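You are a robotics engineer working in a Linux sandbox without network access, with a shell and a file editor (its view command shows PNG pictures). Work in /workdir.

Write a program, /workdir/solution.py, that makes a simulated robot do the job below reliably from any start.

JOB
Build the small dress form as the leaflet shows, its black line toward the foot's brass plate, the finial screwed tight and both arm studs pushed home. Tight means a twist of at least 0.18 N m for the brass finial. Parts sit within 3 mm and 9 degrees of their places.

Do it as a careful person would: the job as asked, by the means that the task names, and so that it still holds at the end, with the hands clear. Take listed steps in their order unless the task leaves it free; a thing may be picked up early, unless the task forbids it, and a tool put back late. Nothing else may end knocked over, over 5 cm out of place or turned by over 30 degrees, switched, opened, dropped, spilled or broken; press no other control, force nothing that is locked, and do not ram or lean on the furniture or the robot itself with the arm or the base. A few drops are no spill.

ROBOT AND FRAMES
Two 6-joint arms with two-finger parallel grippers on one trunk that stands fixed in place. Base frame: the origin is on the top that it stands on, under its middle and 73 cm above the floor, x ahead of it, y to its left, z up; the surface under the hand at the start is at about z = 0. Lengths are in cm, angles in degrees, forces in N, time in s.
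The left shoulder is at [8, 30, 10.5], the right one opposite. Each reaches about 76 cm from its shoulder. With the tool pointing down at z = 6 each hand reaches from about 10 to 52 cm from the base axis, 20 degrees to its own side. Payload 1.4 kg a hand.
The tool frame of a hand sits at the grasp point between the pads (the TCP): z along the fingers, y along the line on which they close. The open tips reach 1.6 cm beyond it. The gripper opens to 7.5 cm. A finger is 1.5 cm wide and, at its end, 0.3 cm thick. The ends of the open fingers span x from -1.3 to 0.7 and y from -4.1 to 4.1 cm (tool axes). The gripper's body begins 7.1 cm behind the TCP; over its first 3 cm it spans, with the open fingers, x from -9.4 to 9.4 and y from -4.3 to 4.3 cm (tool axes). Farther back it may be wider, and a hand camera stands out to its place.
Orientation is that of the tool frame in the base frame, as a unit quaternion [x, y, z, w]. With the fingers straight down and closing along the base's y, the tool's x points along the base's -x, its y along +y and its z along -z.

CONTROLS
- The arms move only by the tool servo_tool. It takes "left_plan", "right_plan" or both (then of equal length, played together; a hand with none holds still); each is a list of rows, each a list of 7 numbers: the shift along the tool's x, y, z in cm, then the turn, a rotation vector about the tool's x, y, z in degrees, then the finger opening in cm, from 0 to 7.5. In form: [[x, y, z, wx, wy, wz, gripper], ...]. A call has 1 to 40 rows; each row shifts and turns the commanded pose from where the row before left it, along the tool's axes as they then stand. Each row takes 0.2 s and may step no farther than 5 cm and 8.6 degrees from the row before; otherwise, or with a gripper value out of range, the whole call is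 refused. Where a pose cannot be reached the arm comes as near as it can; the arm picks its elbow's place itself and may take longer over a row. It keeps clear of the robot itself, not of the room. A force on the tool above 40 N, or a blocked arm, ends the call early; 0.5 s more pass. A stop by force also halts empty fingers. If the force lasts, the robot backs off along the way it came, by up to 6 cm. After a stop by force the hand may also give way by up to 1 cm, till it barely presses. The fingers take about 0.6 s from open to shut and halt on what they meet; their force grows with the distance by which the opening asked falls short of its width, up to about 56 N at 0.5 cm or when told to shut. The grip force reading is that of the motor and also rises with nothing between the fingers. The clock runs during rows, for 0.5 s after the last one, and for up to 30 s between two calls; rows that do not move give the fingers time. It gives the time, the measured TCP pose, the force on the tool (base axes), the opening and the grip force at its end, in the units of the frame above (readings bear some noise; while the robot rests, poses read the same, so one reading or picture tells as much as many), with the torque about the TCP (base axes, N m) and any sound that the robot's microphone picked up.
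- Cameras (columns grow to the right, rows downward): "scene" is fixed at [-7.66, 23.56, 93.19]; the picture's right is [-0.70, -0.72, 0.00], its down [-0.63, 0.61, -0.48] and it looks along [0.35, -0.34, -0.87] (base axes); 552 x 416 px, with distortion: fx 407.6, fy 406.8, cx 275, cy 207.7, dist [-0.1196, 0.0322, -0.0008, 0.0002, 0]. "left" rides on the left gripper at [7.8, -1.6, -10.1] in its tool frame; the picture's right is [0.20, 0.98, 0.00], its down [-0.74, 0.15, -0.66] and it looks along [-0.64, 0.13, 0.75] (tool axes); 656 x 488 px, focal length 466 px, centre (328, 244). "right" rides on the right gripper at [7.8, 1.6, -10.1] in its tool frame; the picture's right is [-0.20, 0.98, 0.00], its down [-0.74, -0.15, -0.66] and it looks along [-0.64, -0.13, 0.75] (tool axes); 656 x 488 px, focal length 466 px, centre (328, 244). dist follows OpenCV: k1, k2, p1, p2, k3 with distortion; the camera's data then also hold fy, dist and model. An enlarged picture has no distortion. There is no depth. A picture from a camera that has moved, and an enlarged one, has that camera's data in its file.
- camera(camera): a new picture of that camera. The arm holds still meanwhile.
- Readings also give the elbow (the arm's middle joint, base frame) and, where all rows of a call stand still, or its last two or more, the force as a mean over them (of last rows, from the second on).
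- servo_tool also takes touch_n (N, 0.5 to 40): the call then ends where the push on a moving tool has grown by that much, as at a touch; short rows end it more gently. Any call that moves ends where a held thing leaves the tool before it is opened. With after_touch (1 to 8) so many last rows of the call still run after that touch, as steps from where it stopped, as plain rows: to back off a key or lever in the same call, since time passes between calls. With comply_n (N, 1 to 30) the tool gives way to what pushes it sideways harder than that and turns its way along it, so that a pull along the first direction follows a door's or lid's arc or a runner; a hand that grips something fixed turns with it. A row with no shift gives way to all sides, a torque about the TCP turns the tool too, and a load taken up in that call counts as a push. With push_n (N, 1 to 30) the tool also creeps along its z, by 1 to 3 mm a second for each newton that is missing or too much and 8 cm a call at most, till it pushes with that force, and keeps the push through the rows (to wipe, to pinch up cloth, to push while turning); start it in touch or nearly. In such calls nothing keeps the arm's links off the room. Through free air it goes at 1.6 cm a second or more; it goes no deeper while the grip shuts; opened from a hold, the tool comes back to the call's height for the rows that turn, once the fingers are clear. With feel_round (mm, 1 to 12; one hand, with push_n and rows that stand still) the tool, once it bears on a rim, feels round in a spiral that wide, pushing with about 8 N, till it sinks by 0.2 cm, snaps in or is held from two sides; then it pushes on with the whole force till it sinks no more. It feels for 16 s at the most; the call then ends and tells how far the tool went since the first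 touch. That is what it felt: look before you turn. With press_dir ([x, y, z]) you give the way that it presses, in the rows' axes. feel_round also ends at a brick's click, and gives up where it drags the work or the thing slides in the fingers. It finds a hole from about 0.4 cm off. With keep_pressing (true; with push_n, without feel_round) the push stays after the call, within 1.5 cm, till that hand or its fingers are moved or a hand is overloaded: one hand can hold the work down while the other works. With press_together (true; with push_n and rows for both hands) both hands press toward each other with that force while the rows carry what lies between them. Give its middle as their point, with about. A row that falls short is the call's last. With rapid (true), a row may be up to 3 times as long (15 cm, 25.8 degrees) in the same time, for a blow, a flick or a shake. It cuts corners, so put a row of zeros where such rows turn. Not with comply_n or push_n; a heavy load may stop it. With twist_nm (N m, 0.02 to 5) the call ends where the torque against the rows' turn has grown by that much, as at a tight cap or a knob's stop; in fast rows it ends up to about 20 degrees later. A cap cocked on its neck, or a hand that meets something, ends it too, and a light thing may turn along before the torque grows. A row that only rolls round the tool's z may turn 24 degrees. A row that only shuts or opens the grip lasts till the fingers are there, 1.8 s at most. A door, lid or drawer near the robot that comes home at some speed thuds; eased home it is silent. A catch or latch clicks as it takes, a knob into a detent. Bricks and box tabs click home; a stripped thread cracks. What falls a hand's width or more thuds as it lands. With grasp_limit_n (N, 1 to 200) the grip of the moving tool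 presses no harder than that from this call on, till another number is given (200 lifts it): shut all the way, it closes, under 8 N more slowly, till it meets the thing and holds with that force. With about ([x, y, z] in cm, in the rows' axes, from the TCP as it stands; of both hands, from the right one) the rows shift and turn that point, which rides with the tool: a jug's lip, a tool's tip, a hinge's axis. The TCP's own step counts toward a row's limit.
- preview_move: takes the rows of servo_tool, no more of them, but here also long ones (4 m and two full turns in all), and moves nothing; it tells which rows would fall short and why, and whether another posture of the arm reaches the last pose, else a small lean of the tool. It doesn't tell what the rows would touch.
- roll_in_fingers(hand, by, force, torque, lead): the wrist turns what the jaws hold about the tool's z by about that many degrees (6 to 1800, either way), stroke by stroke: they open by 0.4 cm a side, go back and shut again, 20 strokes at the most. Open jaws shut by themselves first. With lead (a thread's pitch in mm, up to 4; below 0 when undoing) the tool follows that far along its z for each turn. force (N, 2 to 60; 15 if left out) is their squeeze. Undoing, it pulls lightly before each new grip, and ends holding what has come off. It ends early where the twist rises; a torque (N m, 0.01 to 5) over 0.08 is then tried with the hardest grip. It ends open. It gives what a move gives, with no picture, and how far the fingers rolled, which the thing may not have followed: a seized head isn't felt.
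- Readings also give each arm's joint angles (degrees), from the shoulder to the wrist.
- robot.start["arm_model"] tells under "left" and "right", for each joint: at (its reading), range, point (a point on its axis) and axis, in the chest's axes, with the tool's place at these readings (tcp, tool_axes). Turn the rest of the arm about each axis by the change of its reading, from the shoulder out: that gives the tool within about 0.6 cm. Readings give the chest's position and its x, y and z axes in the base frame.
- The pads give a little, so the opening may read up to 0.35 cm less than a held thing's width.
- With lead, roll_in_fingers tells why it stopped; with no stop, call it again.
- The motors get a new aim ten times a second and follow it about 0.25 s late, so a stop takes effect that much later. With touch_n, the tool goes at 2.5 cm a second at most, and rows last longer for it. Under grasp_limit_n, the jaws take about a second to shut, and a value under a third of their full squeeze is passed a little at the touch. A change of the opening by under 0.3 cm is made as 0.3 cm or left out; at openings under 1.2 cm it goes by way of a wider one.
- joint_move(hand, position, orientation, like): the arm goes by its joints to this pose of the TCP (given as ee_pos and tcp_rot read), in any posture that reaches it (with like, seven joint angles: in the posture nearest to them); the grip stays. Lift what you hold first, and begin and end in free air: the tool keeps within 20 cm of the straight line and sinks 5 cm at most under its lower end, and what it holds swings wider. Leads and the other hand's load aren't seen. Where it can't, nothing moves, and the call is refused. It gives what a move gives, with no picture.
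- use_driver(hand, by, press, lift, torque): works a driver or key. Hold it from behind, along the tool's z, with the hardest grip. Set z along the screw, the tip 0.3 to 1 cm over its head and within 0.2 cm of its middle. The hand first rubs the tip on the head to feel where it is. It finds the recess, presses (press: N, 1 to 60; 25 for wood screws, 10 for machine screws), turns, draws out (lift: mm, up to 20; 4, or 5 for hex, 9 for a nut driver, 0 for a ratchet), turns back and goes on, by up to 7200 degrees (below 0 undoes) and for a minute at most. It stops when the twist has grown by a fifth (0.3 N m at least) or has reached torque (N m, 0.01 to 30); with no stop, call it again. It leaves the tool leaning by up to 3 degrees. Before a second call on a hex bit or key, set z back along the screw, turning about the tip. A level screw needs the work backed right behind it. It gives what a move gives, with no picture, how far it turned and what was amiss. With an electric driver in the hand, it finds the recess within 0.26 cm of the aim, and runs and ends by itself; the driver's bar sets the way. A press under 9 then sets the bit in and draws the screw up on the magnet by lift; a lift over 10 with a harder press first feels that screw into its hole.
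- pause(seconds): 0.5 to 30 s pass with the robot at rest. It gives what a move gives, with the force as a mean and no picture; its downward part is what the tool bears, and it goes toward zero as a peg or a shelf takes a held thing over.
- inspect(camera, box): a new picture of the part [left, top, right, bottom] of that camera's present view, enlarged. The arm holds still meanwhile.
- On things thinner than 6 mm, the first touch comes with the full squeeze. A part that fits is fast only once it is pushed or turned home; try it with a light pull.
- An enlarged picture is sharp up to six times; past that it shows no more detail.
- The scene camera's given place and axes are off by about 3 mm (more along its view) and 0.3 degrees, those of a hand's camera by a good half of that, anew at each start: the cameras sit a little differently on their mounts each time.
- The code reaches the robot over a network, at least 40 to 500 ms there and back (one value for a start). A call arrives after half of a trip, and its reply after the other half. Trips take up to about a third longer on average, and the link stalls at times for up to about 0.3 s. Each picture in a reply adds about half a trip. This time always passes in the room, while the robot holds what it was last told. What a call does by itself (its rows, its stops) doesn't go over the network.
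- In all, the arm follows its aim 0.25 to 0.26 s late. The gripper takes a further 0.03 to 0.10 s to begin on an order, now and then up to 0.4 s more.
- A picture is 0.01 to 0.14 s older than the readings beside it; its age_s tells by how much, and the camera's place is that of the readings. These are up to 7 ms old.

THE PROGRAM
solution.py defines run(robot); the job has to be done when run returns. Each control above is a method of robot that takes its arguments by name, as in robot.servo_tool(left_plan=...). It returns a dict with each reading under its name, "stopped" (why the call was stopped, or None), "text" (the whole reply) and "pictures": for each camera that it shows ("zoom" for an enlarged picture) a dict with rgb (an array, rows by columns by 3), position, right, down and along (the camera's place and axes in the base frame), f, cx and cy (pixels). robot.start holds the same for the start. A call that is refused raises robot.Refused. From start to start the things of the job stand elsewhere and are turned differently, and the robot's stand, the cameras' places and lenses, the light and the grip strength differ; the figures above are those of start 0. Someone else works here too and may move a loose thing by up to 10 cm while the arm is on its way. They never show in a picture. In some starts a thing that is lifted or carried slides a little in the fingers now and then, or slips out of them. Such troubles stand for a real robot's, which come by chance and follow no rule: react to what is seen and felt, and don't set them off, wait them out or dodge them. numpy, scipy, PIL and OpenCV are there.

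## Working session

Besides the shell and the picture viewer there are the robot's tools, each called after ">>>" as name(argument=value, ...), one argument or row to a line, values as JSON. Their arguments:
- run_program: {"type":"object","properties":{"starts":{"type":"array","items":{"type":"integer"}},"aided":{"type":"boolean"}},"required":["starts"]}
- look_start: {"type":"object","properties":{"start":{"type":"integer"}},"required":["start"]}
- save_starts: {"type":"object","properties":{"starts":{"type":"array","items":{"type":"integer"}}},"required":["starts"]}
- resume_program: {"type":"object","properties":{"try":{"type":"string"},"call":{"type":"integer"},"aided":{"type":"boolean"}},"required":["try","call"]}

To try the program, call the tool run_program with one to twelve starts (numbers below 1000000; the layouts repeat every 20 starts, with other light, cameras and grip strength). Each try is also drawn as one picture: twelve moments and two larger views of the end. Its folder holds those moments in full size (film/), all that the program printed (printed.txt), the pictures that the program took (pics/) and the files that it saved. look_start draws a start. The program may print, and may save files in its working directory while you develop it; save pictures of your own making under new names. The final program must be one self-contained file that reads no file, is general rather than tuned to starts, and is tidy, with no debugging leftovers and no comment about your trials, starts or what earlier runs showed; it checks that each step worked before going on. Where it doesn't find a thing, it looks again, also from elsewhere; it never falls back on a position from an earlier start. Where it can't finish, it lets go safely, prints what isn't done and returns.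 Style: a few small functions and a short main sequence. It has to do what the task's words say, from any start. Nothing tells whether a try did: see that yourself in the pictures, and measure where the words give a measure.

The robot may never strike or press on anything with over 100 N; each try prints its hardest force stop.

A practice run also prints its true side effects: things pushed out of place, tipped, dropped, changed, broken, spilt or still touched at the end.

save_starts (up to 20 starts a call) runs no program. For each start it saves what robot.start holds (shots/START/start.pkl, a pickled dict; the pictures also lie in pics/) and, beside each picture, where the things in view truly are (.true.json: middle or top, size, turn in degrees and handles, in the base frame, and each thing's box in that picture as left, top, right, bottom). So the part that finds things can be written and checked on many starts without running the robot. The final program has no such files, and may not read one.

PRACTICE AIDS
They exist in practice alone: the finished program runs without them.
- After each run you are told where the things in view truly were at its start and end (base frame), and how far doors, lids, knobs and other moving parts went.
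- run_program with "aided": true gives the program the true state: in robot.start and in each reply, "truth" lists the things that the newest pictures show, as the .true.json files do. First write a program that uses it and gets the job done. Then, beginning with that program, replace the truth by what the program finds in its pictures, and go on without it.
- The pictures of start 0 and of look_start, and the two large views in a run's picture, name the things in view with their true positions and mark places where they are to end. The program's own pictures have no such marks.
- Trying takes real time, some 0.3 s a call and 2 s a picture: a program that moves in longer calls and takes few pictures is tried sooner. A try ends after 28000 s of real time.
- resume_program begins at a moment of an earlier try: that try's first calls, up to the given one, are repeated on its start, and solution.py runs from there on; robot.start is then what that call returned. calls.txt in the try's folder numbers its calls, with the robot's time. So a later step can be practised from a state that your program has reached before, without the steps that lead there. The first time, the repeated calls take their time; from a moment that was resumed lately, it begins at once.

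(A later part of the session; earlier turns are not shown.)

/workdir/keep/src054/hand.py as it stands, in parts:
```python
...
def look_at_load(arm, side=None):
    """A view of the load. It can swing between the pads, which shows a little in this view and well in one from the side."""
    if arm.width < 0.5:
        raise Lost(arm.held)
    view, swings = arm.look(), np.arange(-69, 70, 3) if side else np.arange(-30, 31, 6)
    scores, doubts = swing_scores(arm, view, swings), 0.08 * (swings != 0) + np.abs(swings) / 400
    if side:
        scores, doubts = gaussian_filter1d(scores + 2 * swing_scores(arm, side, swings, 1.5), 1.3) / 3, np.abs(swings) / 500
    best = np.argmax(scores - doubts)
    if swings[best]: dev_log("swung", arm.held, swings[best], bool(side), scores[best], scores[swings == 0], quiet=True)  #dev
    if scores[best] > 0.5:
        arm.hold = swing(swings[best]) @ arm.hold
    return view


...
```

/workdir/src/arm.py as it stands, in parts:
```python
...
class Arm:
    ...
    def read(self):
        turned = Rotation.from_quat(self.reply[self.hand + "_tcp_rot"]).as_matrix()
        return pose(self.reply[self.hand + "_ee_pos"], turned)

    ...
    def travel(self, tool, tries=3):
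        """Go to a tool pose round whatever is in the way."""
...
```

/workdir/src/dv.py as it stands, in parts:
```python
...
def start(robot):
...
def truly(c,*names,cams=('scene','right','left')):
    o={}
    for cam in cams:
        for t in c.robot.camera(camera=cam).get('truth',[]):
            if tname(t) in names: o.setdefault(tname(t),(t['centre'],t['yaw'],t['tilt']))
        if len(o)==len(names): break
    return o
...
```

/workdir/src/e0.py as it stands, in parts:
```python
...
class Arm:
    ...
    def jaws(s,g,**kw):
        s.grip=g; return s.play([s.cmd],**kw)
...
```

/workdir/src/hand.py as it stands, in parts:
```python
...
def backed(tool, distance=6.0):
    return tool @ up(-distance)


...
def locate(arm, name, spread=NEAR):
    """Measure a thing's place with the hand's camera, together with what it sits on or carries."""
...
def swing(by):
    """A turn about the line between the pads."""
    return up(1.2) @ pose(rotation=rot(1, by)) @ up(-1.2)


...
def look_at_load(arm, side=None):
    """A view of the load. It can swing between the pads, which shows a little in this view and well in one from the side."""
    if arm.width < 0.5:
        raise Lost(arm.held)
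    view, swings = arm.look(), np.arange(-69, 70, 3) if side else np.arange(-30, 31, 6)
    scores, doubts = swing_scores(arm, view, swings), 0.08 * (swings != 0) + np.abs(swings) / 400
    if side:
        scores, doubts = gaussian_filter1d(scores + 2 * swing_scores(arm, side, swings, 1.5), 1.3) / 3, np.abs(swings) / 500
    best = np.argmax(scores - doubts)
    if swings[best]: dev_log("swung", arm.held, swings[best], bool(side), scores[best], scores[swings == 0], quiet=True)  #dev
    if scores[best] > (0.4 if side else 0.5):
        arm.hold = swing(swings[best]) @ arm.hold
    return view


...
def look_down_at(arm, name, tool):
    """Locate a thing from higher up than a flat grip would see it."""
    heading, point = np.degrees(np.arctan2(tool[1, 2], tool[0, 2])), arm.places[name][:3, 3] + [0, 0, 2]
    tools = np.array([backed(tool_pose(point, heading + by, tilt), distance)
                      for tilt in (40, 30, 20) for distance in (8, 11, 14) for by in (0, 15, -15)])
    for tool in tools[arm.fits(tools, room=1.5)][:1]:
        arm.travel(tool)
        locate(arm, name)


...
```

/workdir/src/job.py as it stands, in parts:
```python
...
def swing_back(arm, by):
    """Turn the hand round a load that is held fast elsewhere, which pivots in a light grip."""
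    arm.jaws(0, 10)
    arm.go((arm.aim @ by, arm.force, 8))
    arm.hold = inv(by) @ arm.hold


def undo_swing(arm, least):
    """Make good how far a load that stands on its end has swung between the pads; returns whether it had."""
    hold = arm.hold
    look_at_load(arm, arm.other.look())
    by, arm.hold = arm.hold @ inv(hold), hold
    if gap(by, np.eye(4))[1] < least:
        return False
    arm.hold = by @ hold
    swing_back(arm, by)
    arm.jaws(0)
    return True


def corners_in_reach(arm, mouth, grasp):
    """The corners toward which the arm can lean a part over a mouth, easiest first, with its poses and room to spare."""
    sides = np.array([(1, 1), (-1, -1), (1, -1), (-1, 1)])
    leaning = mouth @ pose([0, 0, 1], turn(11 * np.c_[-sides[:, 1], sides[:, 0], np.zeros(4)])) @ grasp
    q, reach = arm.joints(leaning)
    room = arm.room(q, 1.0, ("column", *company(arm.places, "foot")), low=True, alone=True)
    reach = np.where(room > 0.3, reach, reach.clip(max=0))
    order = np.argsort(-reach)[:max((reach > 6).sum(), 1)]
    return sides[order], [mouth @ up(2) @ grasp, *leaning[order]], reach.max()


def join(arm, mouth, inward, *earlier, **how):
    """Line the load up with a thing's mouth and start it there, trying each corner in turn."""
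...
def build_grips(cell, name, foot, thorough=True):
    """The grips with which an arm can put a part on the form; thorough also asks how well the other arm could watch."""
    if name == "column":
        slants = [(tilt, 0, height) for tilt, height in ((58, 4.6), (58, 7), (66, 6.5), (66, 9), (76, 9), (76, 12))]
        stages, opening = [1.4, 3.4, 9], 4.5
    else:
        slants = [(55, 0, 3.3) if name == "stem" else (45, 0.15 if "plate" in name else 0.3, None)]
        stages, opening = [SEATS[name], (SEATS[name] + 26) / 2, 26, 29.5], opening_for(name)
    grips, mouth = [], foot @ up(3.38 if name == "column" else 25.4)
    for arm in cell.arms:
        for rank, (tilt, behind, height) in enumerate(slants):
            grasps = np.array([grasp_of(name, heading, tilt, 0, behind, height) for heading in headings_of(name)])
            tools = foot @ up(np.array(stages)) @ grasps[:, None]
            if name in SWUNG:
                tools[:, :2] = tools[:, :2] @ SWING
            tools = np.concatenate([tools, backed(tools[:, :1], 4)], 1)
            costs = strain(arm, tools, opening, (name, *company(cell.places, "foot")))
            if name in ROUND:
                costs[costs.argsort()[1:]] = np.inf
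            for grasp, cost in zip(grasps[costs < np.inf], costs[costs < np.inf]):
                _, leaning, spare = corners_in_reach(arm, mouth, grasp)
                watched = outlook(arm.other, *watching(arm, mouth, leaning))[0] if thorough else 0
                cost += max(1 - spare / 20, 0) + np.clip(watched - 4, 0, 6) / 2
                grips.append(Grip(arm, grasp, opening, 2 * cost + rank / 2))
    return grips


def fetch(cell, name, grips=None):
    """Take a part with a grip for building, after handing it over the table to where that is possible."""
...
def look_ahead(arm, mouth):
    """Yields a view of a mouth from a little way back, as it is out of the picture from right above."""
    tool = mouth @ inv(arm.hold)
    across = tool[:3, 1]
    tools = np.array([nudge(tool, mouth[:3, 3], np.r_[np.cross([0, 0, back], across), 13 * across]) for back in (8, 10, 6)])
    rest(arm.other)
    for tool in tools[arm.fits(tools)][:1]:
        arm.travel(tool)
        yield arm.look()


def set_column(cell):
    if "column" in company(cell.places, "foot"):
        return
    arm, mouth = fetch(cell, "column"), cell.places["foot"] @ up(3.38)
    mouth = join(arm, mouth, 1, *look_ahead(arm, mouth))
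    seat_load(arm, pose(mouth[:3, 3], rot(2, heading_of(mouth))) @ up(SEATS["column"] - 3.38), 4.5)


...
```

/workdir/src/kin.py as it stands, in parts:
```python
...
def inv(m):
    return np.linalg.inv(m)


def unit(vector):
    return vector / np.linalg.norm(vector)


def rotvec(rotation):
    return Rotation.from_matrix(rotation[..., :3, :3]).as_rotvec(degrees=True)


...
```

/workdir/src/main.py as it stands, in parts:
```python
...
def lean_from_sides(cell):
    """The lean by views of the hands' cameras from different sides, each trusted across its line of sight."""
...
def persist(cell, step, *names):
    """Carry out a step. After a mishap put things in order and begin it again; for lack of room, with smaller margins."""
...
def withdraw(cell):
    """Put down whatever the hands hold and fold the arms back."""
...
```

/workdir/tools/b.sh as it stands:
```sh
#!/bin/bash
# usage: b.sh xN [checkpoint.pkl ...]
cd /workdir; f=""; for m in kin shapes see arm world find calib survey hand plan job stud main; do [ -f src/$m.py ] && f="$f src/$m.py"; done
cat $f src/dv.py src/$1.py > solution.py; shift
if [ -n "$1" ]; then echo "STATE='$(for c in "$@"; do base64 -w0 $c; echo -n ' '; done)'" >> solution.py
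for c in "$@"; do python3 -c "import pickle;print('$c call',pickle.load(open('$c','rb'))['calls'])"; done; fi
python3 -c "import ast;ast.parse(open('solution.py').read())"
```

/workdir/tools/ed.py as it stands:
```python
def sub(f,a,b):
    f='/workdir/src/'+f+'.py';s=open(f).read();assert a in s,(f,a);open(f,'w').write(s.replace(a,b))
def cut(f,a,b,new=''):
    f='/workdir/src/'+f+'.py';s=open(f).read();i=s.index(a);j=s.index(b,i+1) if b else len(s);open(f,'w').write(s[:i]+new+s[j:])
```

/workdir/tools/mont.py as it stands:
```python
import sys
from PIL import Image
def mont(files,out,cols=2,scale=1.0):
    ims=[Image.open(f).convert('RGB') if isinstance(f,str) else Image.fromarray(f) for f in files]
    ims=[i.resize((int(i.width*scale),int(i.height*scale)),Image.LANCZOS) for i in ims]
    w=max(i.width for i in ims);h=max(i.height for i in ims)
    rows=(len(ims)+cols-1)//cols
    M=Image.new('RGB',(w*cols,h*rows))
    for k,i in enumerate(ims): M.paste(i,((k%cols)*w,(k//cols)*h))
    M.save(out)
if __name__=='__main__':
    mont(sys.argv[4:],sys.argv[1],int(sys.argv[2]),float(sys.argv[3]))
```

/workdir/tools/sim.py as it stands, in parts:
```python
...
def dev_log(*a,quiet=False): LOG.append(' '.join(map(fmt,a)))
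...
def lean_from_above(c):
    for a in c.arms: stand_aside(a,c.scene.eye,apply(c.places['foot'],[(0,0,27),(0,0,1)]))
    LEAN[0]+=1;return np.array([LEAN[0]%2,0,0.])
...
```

```bash
cd /workdir && cat src/find.py src/survey.py; cat src/world.py; grep -n "PITCHES\|def settled\|def toppled\|def resting\|def pitch_for\|def pitch_of" src/*.py | grep -v "^src/x"
```

```text
# ---------------------------------------------------------------- finding things

# Lightness, warmth and greenness against the table's.
TINTS = {"foot": (-0.6, 0.3, 0), "holder": (-0.1, 0.25, 0), "stem": (-0.8, 0.63, -0.06), "neck": (-0.05, 0.25, 0),
         "hem plate": (-0.4, 0.75, -0.03), "neck plate": (-0.6, 0.68, 0), "finial": (-0.45, 1.0, 0.32),
         **dict.fromkeys(LINED, (0.05, 0.55, 0.05)), **dict.fromkeys(STUDS, (-0.7, 0.68, 0))}
TINT_SPREAD = np.array([0.3, 0.17, 0.065])
DIM_EDGED = ("foot", "holder", "stem", "finial")
ON_TABLE = (3, 3, 0.2, 0.6, 0.6, 12)
# How far a thing's axis can be from upright when it has come to rest; the first is the way that it is wanted.
PITCHES = {**dict.fromkeys(BLOCKS, (0,)), **dict.fromkeys(LINED, (0, 180)), **dict.fromkeys(STUDS, (66, 90, 180)),
           "stem": (0, 90, 180), "neck": (0, 93, 180), "neck plate": (0, 90), "finial": (0, 88, 143, 180)}


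def tint(rgb):
    return np.log(rgb + 5.0) @ np.array([[1 / 3, 1, -0.5], [1 / 3, 0, 1], [1 / 3, -1, -0.5]])


def table_tint(view):
    tints = tint(view.rgb[::8, ::8].reshape(-1, 3))
    tints = tints[tints[:, 0] > 4]
    return np.median(tints[tints[:, 1] <= np.percentile(tints[:, 1], 4) + 0.13], 0)


def upright(position, heading):
    return pose(np.asarray(position) * [1, 1, 0], rot(2, heading))


def pitch_of(place):
    return np.degrees(np.arccos(place[..., 2, 2].clip(-1, 1)))


def middle_of(name, place):
    return apply(place, [0, 0, np.mean(BLOCKS[name][0][5:])])[0]


def resting(name, position, heading, pitch):
    """The pose of a thing that touches the table, with its middle over a position."""
    tipped = pose(rotation=rot(1, pitch)) @ pose(-middle_of(name, np.eye(4)))
    lowest = apply(tipped, MESHES[name].edges[:, 0])[:, 2].min()
    return upright(position, heading) @ pose([0, 0, -lowest]) @ tipped


def settled(name, place):
    """The rest that a thing comes to from a pose."""
    pitch = min(PITCHES[name], key=lambda pitch: abs(pitch - pitch_of(place)))
    heading = heading_of(place[:, 2:]) if pitch % 180 else heading_of(place) + pitch
    return resting(name, middle_of(name, place), heading, pitch)


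def toppled(name, place):
    return pitch_of(settled(name, place)) > PITCHES[name][0] + 45


def pitch_for(name, place):
    """The pitch at which to set down a thing that is taken in this pose."""
    return pitch_of(settled(name, place)) if toppled(name, place) else PITCHES[name][0]


def perch(places, name, point):
    """The shift up onto the plate of the foot or the holder, for a small thing that is over one of them."""
    plates = [plate for plate in ("foot", "holder") if plate in places and name in (*ROUND, *STUDS)]
    under = [BLOCKS[plate][0][6] for plate in plates if free_space({plate: places[plate]}, np.r_[point[:2], 0.3]) < 0]
    return up(max(under, default=0))


def find_leaflet(view):
    """The leaflet is the bright face with print all over it."""
    grey = view.rgb.mean(2).astype("f4")
    paper = cv2.morphologyEx(grey, cv2.MORPH_CLOSE, np.ones((5, 5)))
    ink = np.argwhere((grey < 0.8 * paper) & (np.log(paper + 5) > table_tint(view)[0] + 0.25))[:, ::-1]
    ink = view.on_level(ink[::len(ink) // 1500 + 1], 13)
    ink = ink[view.shows(ink)]
    middle = ink[cdist(ink, ink).clip(0, 25).sum(1).argmin()]
    facing = np.degrees(np.arctan2(middle[1], middle[0])) - 90
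    guesses = upright(middle, facing + np.arange(-75, 76, 3))
    for reach in (14, 3):
        guesses = [place for _, place in search(view, MESHES["leaflet"], guesses, reach, ON_TABLE, detail=2)]
    return fit([view], MESHES["leaflet"], guesses[:8], 1.5, ON_TABLE)


def blobs(view, known, warm=0.15, height=1.0, apart=1.0):
    """Middles and radii of the patches over the table that are warmer in colour than it, apart from the known things."""
    grid = np.moveaxis(np.mgrid[-6:76:0.4, -80:80:0.4, 1:2], 0, -1)[:, :, 0] * [1, 1, height]
    colours = sample(view.rgb, view.project(grid))
    warmth = tint(cv2.GaussianBlur(colours.astype("f4"), (0, 0), 0.8))[..., 1] - table_tint(view)[1]
    seen = view.shows(grid[::2, ::2].reshape(-1, 3)).reshape(grid[::2, ::2].shape[:2])
    seen = (cv2.resize(seen.astype("u1"), grid.shape[1::-1]) > 0) & colours.any(-1)
    table = cv2.morphologyEx((seen & (warmth < 0.13)).astype("u1"), cv2.MORPH_OPEN, np.ones((5, 5)))
    if not table.any():
        return []
    top = cv2.fillConvexPoly(0 * table, cv2.convexHull(cv2.findNonZero(table)), 1)
    other = cv2.morphologyEx(top & seen & (warmth > warm), cv2.MORPH_CLOSE, np.ones((5, 5)))
    depth = 0.4 * cv2.GaussianBlur(cv2.distanceTransform(other, cv2.DIST_L2, 5), (0, 0), 1)
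    peaks = (depth > 0.6) & (depth == cv2.dilate(depth, np.ones((7, 7)))) & (free_space(known, grid) > apart)
    found = []
    for radius, *middle in sorted(np.c_[depth[peaks], grid[peaks]].tolist(), reverse=True):
        if all(np.linalg.norm(middle - before) > size + radius for before, size in found):
            found.append((np.array(middle), radius))
    return found


def tint_miss(view, name, place):
    """How far the colour inside a thing's outline is from what it should be, in spreads."""
    points = visible_outline(view, MESHES[name], place, (name,))[0]
    colour = np.median(sample(view.rgb, view.project(0.8 * points + 0.2 * points.mean(0))), 0)
    return np.linalg.norm((tint(colour) - table_tint(view) - TINTS[name]) / TINT_SPREAD)


def line_vote(view, name, place):
    """1 if the black line shows where this pose has it, -1 if that side is bare, 0 if it cannot be seen."""
    front = SHAPES[name][0][:-2, 36]
    heights = np.linspace(0.25, front[-1, 2] - 0.25, 20)
    line = np.c_[0 * heights, np.interp(heights, front[:, 2], front[:, 1]), heights]
    sight = apply(inv(place), view.eye) - line
    normals = np.cross([1, 0, 0], np.gradient(line, axis=0))
    facing = (normals * sight).sum(1) / np.linalg.norm(normals, axis=1) / np.linalg.norm(sight, axis=1)
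    line = line[(facing * view.scale(place[:3, 3]) > 4.5) & (facing > 0.2) & view.shows(apply(place, line), (name,))
                & ~MESHES[name].hides(sight[0] + line[0], line)]
    if len(line) < 7:
        return 0
    across = np.linspace(-0.8, 0.8, 33)
    band = apply(place, line[:, None] + np.c_[across, 0.05 * across**2, 0 * across])
    profile = sample(view.rgb, view.project(band)).mean((0, 2))
    dip = (1 - profile[7:-7] / (np.minimum(profile[:-14], profile[14:]) + 1)).max()
    dev_options([(dip, Fit(0, len(line), 0))])  #dev
    return int(dip > 0.18) - int(dip < 0.06)


def identify(view, known, name, mesh, middle, pitch):
    """The best fit of a thing that rests near a point, turned any way."""
    even = name in (*ROUND, *STUDS) and pitch % 180 == 0
    guesses = perch(known, name, middle) @ resting(name, middle, [0] if even else np.arange(0, 360, 12), pitch)
    starts = search(view, mesh, guesses, 1.5 + 0.6 * BLOCKS[name][0][3], ON_TABLE, (name,), detail=8)
    places = [place for _, place in starts] or list(guesses)
    trials = [[place] for place in places] if pitch % 180 else [
        [nudge(place, middle_of(name, place), np.array([0, 0, 0, 0, 0, by]))
         for place in places[:3] for by in ([0] if even else [-4, 0, 4])]]
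    found = max((fit([view], mesh, trial, 0.7, ON_TABLE, (name,)) for trial in trials), key=lambda found: found.score)
    if found.score < 0.3 or found.seen < 0.5:
        return found._replace(score=0.0)
    miss = max(tint_miss(view, name, found.pose) - 2, 0)
    return found._replace(score=found.score + 0.1 * ((name in DIM_EDGED) - miss + found.seen - 1))


def sightings(view, known, meshes, kinds):
    """For each patch on the table, the name and fit that explain it best; kinds are the names and pitches to try."""
    found = []
    may_have_rolled = any(pitch for _, pitch in kinds)
    for middle, radius in blobs(view, known) + (blobs(view, known, 0.45, 1.7, 0.2) if may_have_rolled else []):
        options = [(name, identify(view, known, name, meshes[name], middle, pitch)) for name, pitch in kinds
                   if 0.35 * BLOCKS[name][0][3] < radius < BLOCKS[name][0][3] + 2]
        if options:
            found.append(max(options, key=lambda option: option[1].score))
            dev_log("  blob", middle[:2], radius, [(n, int(pitch_of(f.pose)), round(float(f.score), 2)) for n, f in sorted(options, key=lambda o: -o[1].score)[:3]], quiet=True)  #dev
    return found


# ---------------------------------------------------------------- looking round

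STANDING = ("foot", "holder", *LOOSE)
NEIGHBOURHOOD = np.array([(x, y, 1.7) for x in range(-15, 16, 3) for y in range(-15, 16, 3) if np.hypot(x, y) < 15])


class Missing(Trouble):
    """A search of the whole table has not turned a thing up."""


def clear_in(view, points):
    """Whether a view shows the table all round each point."""
    around = points[:, None] + [(x, y, 0) for x in (-3, 0, 3) for y in (-3, 0, 3)]
    return view.shows(around.reshape(-1, 3)).reshape(-1, 9).all(1)


class Search:
    """Looks for things, each given with what rides on it; meanwhile the arms keep off the places not yet seen."""

    def __init__(self, cell, groups, likely=TABLE_CELLS, tipped=()):
        self.cell, self.groups, self.seen = cell, groups, []
        self.unseen = self.likely = likely
        self.kinds = [*((name, 0) for name in STANDING), *tipped]
        self.meshes = {**MESHES, **{name: joined(group) for name, group in groups.items()}}

    @property
    def missing(self):
        return [name for name in self.groups if name not in self.cell.places]

    def forget(self, names):
        for member in [member for name in names for member in self.groups[name]]:
            self.cell.places.pop(member, None)

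    def enter(self, view, names, seen, steep=0.0):
        """Add a view's sightings to those so far, and give each thing the best one that no other has claimed."""
        places = self.cell.places
        self.forget(names)
        for name, found in sightings(view, places, self.meshes, self.kinds):
            if found.score > 0.48 and unit(view.eye - found.pose[:3, 3])[2] > steep:
                seen.append((name, found))
                dev_log("seen", name, found.score, found.pose[:3, 3], quiet=True)  #dev
        for name, found in sorted(seen, key=lambda item: -item[1].score):
            place = perch(places, name, middle_of(name, found.pose)) @ settled(name, found.pose)
            if name in names and name not in places and free_space(places, middle_of(name, place)) > 0.35:
                put(places, self.groups[name], place)

    def cross_off(self, done):
        self.unseen = self.unseen[~done & (free_space(self.cell.places, self.unseen) > 0.25)]
        roomy = (free_space(self.cell.places, self.unseen) > 4) & (free_space({}, self.unseen) > 12)
        tops = np.where(roomy & any("column" in self.groups[name] for name in self.missing), 26, 3)
        for arm in self.cell.arms:
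            arm.hazards = np.c_[self.unseen[:, :2], tops] if self.missing else []

    def from_above(self):
        shown = self.cell.scene.shows(self.unseen)
        if shown.any():
            self.enter(self.cell.overview(self.unseen[shown]), self.groups, self.seen)
        self.cross_off(clear_in(self.cell.scene, self.unseen))

    def from_above_again(self, rounds=3):
        for _ in range(rounds):
            if self.missing:
                for arm in self.cell.arms:
                    stand_aside(arm, self.cell.scene.eye, self.unseen[~self.cell.scene.shows(self.unseen)])
                self.from_above()

    def from_hands(self, looks=24):
        for look in range(looks):
            if not self.missing:
                return
            arm = self.cell.arms[look // 2 % 2]
            rest(arm.other)
            tools = viewpoints(arm)
            among = cdist(self.unseen, [place[:3, 3] for place in arm.places.values()]).min(1, initial=99)
            worth = np.exp(-among / 15) / (1 + 4 * self.cell.scene.shows(self.unseen))
            tools = tools[np.argsort(in_frame(arm, tools, self.unseen, steep=0.55) @ worth)[-20:]]
            hidden = [behind_things(arm.places, eye, self.unseen, ()) for eye in (tools @ arm.mount)[:, :3, 3]]
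            covered = in_frame(arm, tools, self.unseen, steep=0.55) > hidden
            if not covered.any():
                self.unseen = self.unseen if look % 4 else self.likely
                continue
            best = (covered @ worth).argmax()
            arm.travel(tools[best])
            arm.jaws(7.5)
            self.enter(arm.look(), self.missing, [], steep=0.42)
            dev_log("hand search", arm.hand, len(self.unseen), covered[best].sum(), self.missing, quiet=True)  #dev
            self.cross_off(covered[best])


def survey(cell):
    """Find everything and calibrate both arms."""
    if "leaflet" not in cell.places:
        leaflet = find_leaflet(cell.scene)
        if leaflet.score < 0.5:
            raise Trouble("cannot find the leaflet")
        cell.places["leaflet"] = leaflet.pose
    hunt = Search(cell, {name: {name: np.eye(4), **(RACKED if name == "holder" else {})} for name in STANDING})
    hunt.from_above()
    for arm in cell.arms:
        if arm.mount is None and arm.width > 7:
            arm.anchor()
            rise(arm)
    hunt.from_above_again()
    dev_log("missing", hunt.missing, quiet=True)  #dev
    if len(hunt.missing) == len(STANDING):
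        raise Trouble("cannot find any of the parts")
    for arm in cell.arms:
        if arm.doubt:
            rest(arm.other)
            calibrate(arm)
    hunt.from_hands()
    if hunt.missing:
        raise Missing("cannot find: " + ", ".join(hunt.missing))
    corners = [place[:2, 3] for place in cell.places.values()] + [base[:2] for base in BASE.values()]
    cell.top, cell.holder_place = cv2.convexHull(np.array(corners, "f4")), cell.places["holder"]


def company(places, name):
    """The things that sit together with this one on the holder or the foot, each as it sits on the first."""
    group = [name]
    for carrier, members in (("holder", RACKED), ("foot", (*SEATS, *STUDS))):
        if carrier in places:
            offsets = {other: (places[other] - places[carrier])[:3, 3] for other in members if other in places}
            riders = [other for other, (x, y, z) in offsets.items()
                      if np.hypot(x, y) < 5.8 and z > (0.6 if other == "column" else 3.2)]
            group = [carrier, *riders] if name in (carrier, *riders) else group
    return {member: inv(places[group[0]]) @ places[member] for member in group}


def put(places, group, place):
    places.update({member: place @ at for member, at in group.items()})


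def find_again(cell, name):
    """Look for a thing that has left its place, nearby first."""
    group = company(cell.places, name)
    name, before = next(iter(group)), {member: cell.places[member] for member in group}
    tipped = [(name, pitch) for pitch in PITCHES[name] if 0 < pitch < 180 + (name in (*cell.fallen, *STUDS))]
    try:
        for near, looks in ((before[name][:3, 3] * [1, 1, 0] + NEIGHBOURHOOD, 6), (TABLE_CELLS, 20)):
            for arm in cell.arms:
                stand_aside(arm, cell.scene.eye, near)
            hunt = Search(cell, {name: group}, near, tipped)
            hunt.forget([name])
            hunt.from_above()
            hunt.from_hands(looks)
            if not hunt.missing:
                if pitch_of(cell.places[name]) > 45:
                    cell.fallen.add(name)
                if name == "holder" and name not in cell.fallen:
                    cell.holder_place = cell.places[name]
                dev_log("found again", name, cell.places[name][:3, 3], pitch_of(cell.places[name]))  #dev
                return
        raise Missing(f"cannot find the {name}")
    finally:
        cell.places.update({**before, **cell.places})
        for arm in cell.arms:
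            arm.hazards = []


# ---------------------------------------------------------------- the work cell

MAST = np.array([(-0.3 * max(z - 8, 0), 0, z, 5.5 if z < 9 else 3) for z in range(2, 66, 3)])
TABLE_CELLS = np.array([(x, y, 1.0) for x in range(2, 69, 6) for y in range(-66, 67, 6)
                        if 7 < np.hypot(x - 6, abs(y) - 30) < 64 and np.hypot(x, y) > 6])


class Cell:
    """The robot's arms, its scene camera and where the things are believed to be."""

    def __init__(self, robot):
        self.robot, self.places = robot, {}
        self.top, self.holder_place, self.fallen, self.twists = None, None, set(), []
        self.left, self.right = self.arms = [Arm(robot, hand, self.places) for hand in ("left", "right")]
        self.left.other, self.right.other = self.right, self.left
        self.scene = View(robot.camera(camera="scene")["pictures"]["scene"], self.blocked)

    def blocked(self, eye, points, skip):
        hidden = near_sight_lines(eye, points, MAST[:, :3], MAST[:, 3]).any(0)
        return hidden | self.left.hides(eye, points) | self.right.hides(eye, points) | behind_things(
            self.places, eye, points, skip)

    def overview(self, points, zoom=5):
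        """One large scene picture, put together from enlarged tiles round the points at one exposure."""
        wide = View(self.robot.camera(camera="scene")["pictures"]["scene"], self.blocked)
        size, view = np.array(wide.rgb.shape[1::-1]), copy(wide)
        view.f, view.centre, view.bend = zoom * view.f, 0.56 * zoom * size, (0, 0)
        view.rgb = np.zeros((*(2 * view.centre[::-1]).astype(int), 3), np.uint8)
        around = (points[:, None] + [(x, y, z) for x in (-6, 6) for y in (-6, 6) for z in (-1, 3)]).reshape(-1, 3)
        for tile in np.unique(wide.project(around[wide.frames(around)]) // (size / zoom), axis=0):
            corners = np.clip([tile * size / zoom - 9, (tile + 1) * size / zoom + 9], 0, size).astype(int)
            part = View(self.robot.inspect(camera="scene", box=corners.ravel().tolist())["pictures"]["zoom"])
            pixels = RANDOM.uniform(0.1, 0.9, (2000, 2)) * size
            before = sample(wide.rgb, wide.project(part.on_level(pixels, 0)))
            gain = np.median((before + 1.0) / (sample(part.rgb, pixels) + 1.0), 0)
            ratio = view.f / part.f
            cv2.warpAffine((part.rgb * gain).clip(0, 255).astype(np.uint8),
                           np.c_[ratio * np.eye(2), view.centre - ratio * part.centre],
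                           view.rgb.shape[1::-1], view.rgb, borderMode=cv2.BORDER_TRANSPARENT)
        return view


def rise(arm):
    """Straight up from the start pose with narrow fingers, as tall things may stand close by."""
    arm.opening, start, azimuth = 1.0, arm.aim, arm.posture[0]
    pivot, tilts, legs = apply(start, [0.6, 0, -8])[0], np.arange(0, 60, 0.5), []
    for height in range(2, 21, 2):
        swings = rot(2, azimuth) @ rot(1, -tilts) @ rot(2, -azimuth)
        tools = pose(pivot + [0, 0, height], swings) @ pose(-pivot) @ start
        legs.append((tools[np.argmax(arm.joints(tools)[1] > 2)], 0, 1))
    arm.go(*legs)


def stand_aside(arm, eye, points):
    """Take a high posture that hides few of the points from the eye."""
    outward = 1 if arm.hand == "left" else -1
    postures = np.array([(outward * yaw, *bends, 0, 0) for yaw in range(0, 136, 15)
                         for bends in ((-72, 150, 5), (-45, 105, 15), (-20, 110, 60), (20, 70, 70), (45, 75, 0))], float)
    postures = postures[arm.room(postures) > 3]
    hidden = [arm.hides(eye, points, q).sum() + np.abs(q - arm.posture).max() / 100 for q in postures]
    if hidden:
        arm.travel(arm.tool_at(postures[np.argmin(hidden)]))


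def rest(arm):
    """Fold an arm back, out of the other one's way."""
    outward = 1 if arm.hand == "left" else -1
    postures = np.array([(outward * yaw, -50, 120, 10, 0, 0) for yaw in (25, 45, 5, 70, -10, 100, 125)], float)
    posture = postures[np.argmax(arm.room(postures, alone=True) > 4)]
    if np.abs(posture - arm.posture).max() > 5:
        arm.travel(arm.tool_at(posture))
src/find.py:13:PITCHES = {**dict.fromkeys(BLOCKS, (0,)), **dict.fromkeys(LINED, (0, 180)), **dict.fromkeys(STUDS, (66, 90, 180)),
src/find.py:31:def pitch_of(place):
src/find.py:39:def resting(name, position, heading, pitch):
src/find.py:46:def settled(name, place):
src/find.py:48:    pitch = min(PITCHES[name], key=lambda pitch: abs(pitch - pitch_of(place)))
src/find.py:53:def toppled(name, place):
src/find.py:54:    return pitch_of(settled(name, place)) > PITCHES[name][0] + 45
src/find.py:57:def pitch_for(name, place):
src/find.py:59:    return pitch_of(settled(name, place)) if toppled(name, place) else PITCHES[name][0]
src/main.py:173:    for pitch in (90,) if name == "column" else (*PITCHES[name], 35, 125):
src/plan.py:214:        fits = [identify(view, cell.places, name, MESHES[name], middle_of(name, place), pitch) for pitch in PITCHES[name]]
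src/survey.py:140:    tipped = [(name, pitch) for pitch in PITCHES[name] if 0 < pitch < 180 + (name in (*cell.fallen, *STUDS))]
```

```bash
cd /workdir && python3 - <<'E'
exec(open('tools/ed.py').read())
cut('job','def undo_swing','def corners_in_reach','')
sub('job','''    mouth = join(arm, mouth, 1, *look_ahead(arm, mouth))
''','''    hold = arm.hold
    mouth = join(arm, mouth, 1, *look_ahead(arm, mouth))
    swung = rotvec(arm.hold @ inv(hold))[1]
    if abs(swung) > 8:
        dev_log("swing back", swung)  #dev
        swing_back(arm, swing(swung))
        arm.jaws(0)
''')
sub('job','slants = [(tilt, 0, height) for tilt, height in ((58, 4.6)','slants = [(tilt, -0.45, height) for tilt, height in ((58, 4.6)')
sub('hand','''    """Locate a thing from higher up than a flat grip would see it."""''','''    """Locate a thing from higher up than a flat grip would see it; returns the view, if there is a place for one."""''')
sub('hand','''        arm.travel(tool)
        locate(arm, name)


def close_on''','''        arm.travel(tool)
        return locate(arm, name)


def close_on''')
sub('hand','''    if name == "column":
        look_down_at(arm, name, arm.places[name] @ grip.grasp)
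    arm.travel(backed(arm.places[name] @ grip.grasp))
    locate(arm, name)
''','''    seen = name == "column" and look_down_at(arm, name, arm.places[name] @ grip.grasp)
    arm.travel(backed(arm.places[name] @ grip.grasp))
    if not seen:
        locate(arm, name)
''')
sub('hand','if scores[best] > (0.4 if side else 0.5):','if scores[best] > 0.5:')
E
grep -n "look_at_load" src/*.py
cat > src/x25.py <<'E'
def run(robot):
    c=start(robot)
    def truth():
        o=truly(c,'foot','finial');return (np.array(o['finial'][0])-o['foot'][0])[:2] if len(o)==2 else None
    if len(c.done)>=16:
        for k in range(2): print('sides',lean_from_sides(c),'above',lean_from_above(c),truth())
        globals()['lean_from_above']=lambda c:None
        persist(c,straighten);print('end',truth());withdraw(c);return
    arm=fetch(c,'column');G=inv(arm.hold);z=G[:3,2];print('depth',G[:2,3]@unit(z[:2]),'h',G[2,3])
    persist(c,set_column);print('column set',truly(c,'foot','column'));withdraw(c)
E
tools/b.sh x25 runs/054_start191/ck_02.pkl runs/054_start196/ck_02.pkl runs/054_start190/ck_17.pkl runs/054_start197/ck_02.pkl
```

```text
src/hand.py:55:def look_at_load(arm, side=None):
src/hand.py:72:    view = look_at_load(arm)
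src/hand.py:349:    own = look_at_load(arm, other if side_on else None)
runs/054_start191/ck_02.pkl call 164
runs/054_start196/ck_02.pkl call 187
runs/054_start190/ck_17.pkl call 2790
runs/054_start197/ck_02.pkl call 139
```

>>> resume_program(
  try="054_start191",
  call=164,
)

```text
start 191: the program crashed; ended at 591 s after 256 calls; force stops 0; side effects: fm column is still touched; picture: runs/057_start191/film.png
truly, at the start (base frame, cm): black foot middle [36.5, 17.0, 1.7], turned -89.0 degrees; column middle [47.1, -5.1, 13.5], turned -98.0 degrees; turned stem middle [26.7, -25.4, 1.9], turned -101.0 degrees; hem plate middle [22.4, 17.3, 0.4], turned 108.0 degrees; hip section middle [49.2, 52.7, 1.8], turned -162.0 degrees; waist section middle [48.0, -21.8, 1.6], turned 171.0 degrees; rib section middle [19.9, 35.6, 1.0], turned 61.0 degrees; bust section middle [33.9, 40.2, 1.3], turned -23.0 degrees; shoulder section middle [46.1, 41.7, 1.7], turned 97.0 degrees; neck section middle [23.5, -13.2, 0.9], turned 89.0 degrees; neck plate middle [25.9, -3.4, 0.4], turned -57.0 degrees; arm stud middle [40.6, -2.2, 4.0], turned 82.0 degrees; arm stud middle [40.1, -5.9, 4.0], turned 82.0 degrees; brass finial middle [23.7, 6.9, 1.4], turned -129.0 degrees; dress form leaflet middle [62.6, 19.4, 13.3], turned -90.0 degrees; parts holder middle [44.1, -4.6, 2.5], turned -98.0 degrees
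truly, at the end (base frame, cm): black foot middle [17.3, -4.4, 1.7], turned -108.0 degrees; column middle [16.7, -4.4, 22.0], turned -107.0 degrees; turned stem middle [26.7, -25.4, 1.9], turned -101.0 degrees; hem plate middle [22.4, 17.3, 0.4], turned 108.0 degrees; hip section middle [49.2, 52.7, 1.8], turned -162.0 degrees; waist section middle [48.0, -21.8, 1.6], turned 171.0 degrees; rib section middle [19.9, 35.6, 1.0], turned 61.0 degrees; bust section middle [33.9, 40.2, 1.3], turned -23.0 degrees; shoulder section middle [46.1, 41.7, 1.7], turned 97.0 degrees; neck section middle [23.5, -13.2, 0.9], turned 89.0 degrees; neck plate middle [34.4, -19.9, 0.4], turned 79.0 degrees; arm stud middle [40.5, -1.9, 4.0], turned 19.0 degrees; arm stud middle [40.1, -5.6, 4.0], turned 73.0 degrees; brass finial middle [23.7, 6.9, 1.4], turned -129.0 degrees; parts holder middle [44.1, -4.2, 2.5], turned -97.0 degrees
depth -0.45015910465492015 h 7.015791957073642
TROUBLE 1 317 478.10 the right arm cannot reach along that line < set_column join mate go course
goal blocked right -1.40 [ 65.47 -57.85 175.36 -28.08  -3.17  -2.23]
TROUBLE 2 329 489.50 something is in the right arm's way < set_column join travel route
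goal blocked right -1.15 [ 65.47 -57.85 175.36 -28.08  -3.17  -2.23]
TROUBLE 3 339 495.30 something is in the right arm's way < set_column join travel route
TROUBLE 4 353 509.80 the right arm cannot reach along that line < set_column join go course
TROUBLE 5 369 529.50 the right arm cannot reach along that line < set_column join go course
TROUBLE 6 385 550.00 the right arm cannot reach along that line < set_column join go course
TROUBLE 7 401 570.10 the right arm cannot reach along that line < set_column join go course
TROUBLE 8 417 589.60 the right arm cannot reach along that line < set_column join go course
Traceback (most recent call last):
  File "solution.py", line 2845, in run
    persist(c,set_column);print('column set',truly(c,'foot','column'));withdraw(c)
    ~~~~~~~^^^^^^^^^^^^^^
  File "solution.py", line 2698, in persist
    raise Trouble(str(trouble))
<run_path>.Trouble: the right arm cannot reach along that line
```

>>> resume_program(
  try="054_start196",
  call=187,
)

```text
start 196: the program ran to its end; ended at 447 s after 86 calls; force stops 0; side effects: none; picture: runs/058_start196/film.png
truly, at the start (base frame, cm): black foot middle [32.1, -12.8, 1.7], turned 92.0 degrees; column middle [37.1, -39.3, 13.5], turned -86.0 degrees; turned stem middle [35.1, -65.3, 1.9], turned 125.0 degrees; hem plate middle [21.3, -40.7, 0.4], turned 121.0 degrees; hip section middle [15.4, -17.7, 1.8], turned 163.0 degrees; waist section middle [5.4, -51.2, 1.6], turned 141.0 degrees; rib section middle [37.8, -26.1, 1.0], turned -126.0 degrees; bust section middle [22.9, 12.9, 1.3], turned 145.0 degrees; shoulder section middle [38.2, 1.0, 1.7], turned 60.0 degrees; neck section middle [35.6, -52.0, 0.9], turned -48.0 degrees; neck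 plate middle [41.7, -48.8, 0.4], turned 62.0 degrees; arm stud middle [30.1, -37.9, 4.0], turned 94.0 degrees; brass finial middle [43.9, -38.6, 1.4], turned 120.0 degrees; parts holder middle [34.1, -39.5, 2.5], turned -86.0 degrees
truly, at the end (base frame, cm): black foot middle [22.4, -1.9, 1.7], turned 78.0 degrees; column middle [22.4, -1.9, 14.1], turned 78.0 degrees; turned stem middle [35.1, -65.3, 1.9], turned 125.0 degrees; hem plate middle [21.3, -40.7, 0.4], turned 121.0 degrees; hip section middle [15.4, -17.7, 1.8], turned 163.0 degrees; waist section middle [5.4, -51.2, 1.6], turned 141.0 degrees; rib section middle [37.8, -26.1, 1.0], turned -126.0 degrees; bust section middle [22.9, 12.9, 1.3], turned 145.0 degrees; shoulder section middle [38.2, 1.0, 1.7], turned 60.0 degrees; neck section middle [35.6, -52.0, 0.9], turned -48.0 degrees; neck plate middle [41.7, -48.8, 0.4], turned 62.0 degrees; arm stud middle [30.1, -38.1, 4.0], turned 102.0 degrees; brass finial middle [43.9, -38.6, 1.4], turned 120.0 degrees; parts holder middle [34.0, -39.7, 2.5], turned -87.0 degrees
depth -0.3347471519674844 h 7.4149677660885
column set {}
```

```bash
cd /workdir; grep -v "settle" runs/057_start191/log.txt | cut -c1-110 | head -80; echo; grep  "mate\|swung\|hold\|joined" runs/058_start196/log.txt | cut -c1-110
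```

```text
locate 1 holder 0.54 0.65 [ 0.03  0.4  -0.07] [ 0.39  0.29 -0.13]
at [0.31 0.41 0.11] [-0.49  0.22  0.11] [ 0.41  0.37  0.29 -0.57  0.45  0.18]
shut column 0.95
vantage left holder 4.08 [-19.48  28.97  91.68  29.83  50.72  38.91]
locate 2 holder 0.58 0.77 [-0.66 -0.84  0.19] [-0.75  0.99  0.03]
locate 3 holder 0.55 0.83 [ 0.31  0.54 -0.01] [-1.15  1.27  1.13]
drawn column left 1.27 moved -0.01
locate 4 holder 0.58 0.86 [0.01 0.05 0.  ] [-1.11  1.23  0.21]
drawn column left 2.56 moved -0.00
locate 5 holder 0.59 0.87 [-0.02 -0.28 -0.02] [-0.71  1.06  0.15]
drawn column left 4.13 moved -0.03
hold 6 column 0.70 0.30 0.95 [0.04 0.08 0.01] [ 0.07 -0.17  0.38]
CK took column 211 346.70
vantage left foot 3.57 [-26.33 -61.07 153.09  42.29  53.36 -57.05]
join right column
  tri 7 column 0.65 0.30 [-0.    0.11 -0.08  0.2   0.26 -0.96]
  tri 8 column 0.51 0.35 [-0.25 -0.44 -0.64 -0.78  0.6  -1.16]
  tri 9 column 0.52 0.33 [ 0.28 -0.5  -0.33 -1.08  0.54 -1.38]
  tri 10 foot 0.00 0.00 [0. 0. 0. 0. 0. 0.]
  tri 11 foot 0.70 1.00 [ 0.23  0.1  -0.22  0.31  1.99 -0.01]
  tri 12 foot 0.73 0.13 [ 0.39 -0.05 -0.33  0.49  0.6   0.47]
  mate [ 0.55 -0.64  0.02] [-10.44  -9.03   0.07]
  mate [-0.03 -0.25 -0.11] [-10.95  -9.08   0.03]
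  mate [-0.17  0.   -0.21] [-10.72  -8.93  -0.73]
  mate [-0.64 -0.13 -0.32] [-0.3   1.69 -0.39]
swung column 6 False 0.65 [0.46]
  tri 13 column 0.64 0.31 [-0.07 -0.29  0.06 -2.09  0.11 -0.38]
  tri 14 column 0.44 0.37 [-0.51 -0.44 -0.43 -2.25  1.78 -0.36]
  tri 15 column 0.47 0.34 [ 0.19 -0.38 -0.26 -2.35  1.84 -0.35]
  tri 16 foot 0.00 0.00 [0. 0. 0. 0. 0. 0.]
  tri 17 foot 0.69 0.94 [ 0.45  0.17 -0.39  0.33  2.04 -0.13]
  tri 18 foot 0.73 0.13 [ 0.39 -0.05 -0.33  0.49  0.6   0.47]
  mate [0.54 0.21 0.12] [ 9.91 -8.98  0.27]
  mate [-0.27  0.12 -0.02] [10.74 -8.91 -0.49]
  mate [-0.43 -0.18 -0.19] [10.27 -8.81 -0.97]
  mate [-0.68 -0.19 -0.37] [-0.31  1.52 -0.13]
swung column 12 False 0.61 [0.46]
  tri 19 column 0.60 0.33 [ 0.03  0.09 -0.05  0.86 -0.19 -0.57]
  tri 20 column 0.45 0.38 [-0.45 -0.31 -0.54 -0.    0.05 -0.24]
  tri 21 column 0.49 0.31 [ 0.19 -0.39 -0.28 -0.02  0.15 -0.37]
  tri 22 foot 0.00 0.00 [0. 0. 0. 0. 0. 0.]
  tri 23 foot 0.71 0.95 [ 0.37  0.02 -0.31  0.36  2.05 -0.14]
  tri 24 foot 0.73 0.13 [ 0.39 -0.05 -0.33  0.49  0.6   0.47]
  mate [ 0.56 -0.51  0.08] [-10.36  -9.14  -0.22]
  mate [-0.3   0.15 -0.14] [-10.49  -8.86   0.01]
  mate [-0.42  0.03 -0.14] [-10.92  -8.73  -0.28]
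  mate [-0.48 -0.09 -0.25] [-0.57  1.7  -0.45]
  tri 25 column 0.53 0.35 [ 0.09 -0.03  0.22 -0.18 -0.88 -0.06]
  tri 26 column 0.28 0.36 [-1.01 -0.1  -0.35 -0.83  0.55  0.07]
  tri 27 foot 0.00 0.00 [0. 0. 0. 0. 0. 0.]
  tri 28 foot 0.73 0.13 [ 0.39 -0.05 -0.33  0.49  0.6   0.47]
  mate [0.31 0.23 0.17] [ 9.61 -8.33 -0.18]
  mate [-0.28  0.14 -0.15] [10.41 -8.53 -0.62]
  mate [-0.46  0.12  0.03] [10.65 -8.07 -1.51]
  mate [-0.6   0.21 -0.14] [ 0.12  1.69 -0.62]
swung column 12 False 0.62 [0.38]
  tri 29 column 0.62 0.39 [-0.24 -0.37 -0.21 -0.25  0.52 -0.53]
  tri 30 column 0.46 0.37 [-0.55 -0.41 -0.58 -0.99  0.85 -0.13]
  tri 31 column 0.56 0.31 [ 0.22 -0.47 -0.33 -1.04  0.98 -0.11]
  tri 32 foot 0.00 0.00 [0. 0. 0. 0. 0. 0.]
  tri 33 foot 0.68 0.95 [ 0.5   0.11 -0.31  0.3   2.02 -0.23]
  tri 34 foot 0.73 0.13 [ 0.39 -0.05 -0.33  0.49  0.6   0.47]
  mate [ 0.52 -0.44  0.19] [-10.07  -8.76   0.09]
  mate [-0.18  0.07 -0.05] [-9.98 -8.42  0.17]
  mate [-0.41 -0.05 -0.1 ] [-10.47  -8.29   0.52]
TROUBLE 1 317 478.10 the right arm cannot reach along that line < set_column join mate go course
goal blocked right -1.40 [ 65.47 -57.85 175.36 -28.08  -3.17  -2.23]
TROUBLE 2 329 489.50 something is in the right arm's way < set_column join travel route
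goal blocked right -1.15 [ 65.47 -57.85 175.36 -28.08  -3.17  -2.23]
TROUBLE 3 339 495.30 something is in the right arm's way < set_column join travel route
vantage left foot 3.86 [-86.51 -58.56 145.84  35.94  -9.31 -84.77]
join right column
TROUBLE 4 353 509.80 the right arm cannot reach along that line < set_column join go course
vantage left foot 3.82 [-81.87 -70.   156.31  29.26  -5.55 -95.28]
join right column
TROUBLE 5 369 529.50 the right arm cannot reach along that line < set_column join go course
vantage left foot 4.34 [-102.06  -59.71  137.96   48.77  -20.31  -95.25]
join right column
TROUBLE 6 385 550.00 the right arm cannot reach along that line < set_column join go course
vantage left foot 3.95 [-80.17 -72.57 158.3   28.45  -3.7  -92.17]

locate 1 holder 0.57 0.71 [-0.   -0.17  0.06] [-0.29  0.43  0.05]
vantage left holder 5.37 [-59.11  21.26 111.85 -18.07  20.27 -33.94]
locate 2 holder 0.55 0.92 [-0.04 -0.36  0.16] [-0.52  0.78  0.01]
locate 3 holder 0.55 0.94 [ 0.04 -0.27 -0.01] [-0.56  0.76 -0.73]
locate 4 holder 0.55 0.98 [-0.04  0.07  0.01] [-0.51  0.76 -0.26]
hold 5 column 0.75 0.26 0.94 [ 0.01 -0.12 -0.06] [-0.12 -0.21 -0.31]
  mate [-0.62  0.42 -0.05] [10.13  9.53 -0.1 ]
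  mate [ 0.1  -0.32 -0.29] [10.08  9.59 -0.86]
  mate [ 0.38 -0.19 -0.58] [10.25  9.12 -0.89]
  mate [ 0.43 -0.24 -1.12] [-0.25 -0.53 -0.66]
swung column 6 False 0.67 [0.57]
joined column [[1, -1]]
```

```bash
cd /workdir && python3 tools/mont.py v/a.png 3 0.95 runs/057_start191/f007.jpg runs/057_start191/f009.jpg runs/057_start191/f011.jpg runs/057_start191/f012.jpg runs/057_start191/f015.jpg runs/057_start191/f021.jpg
```

```text
(no output)
```

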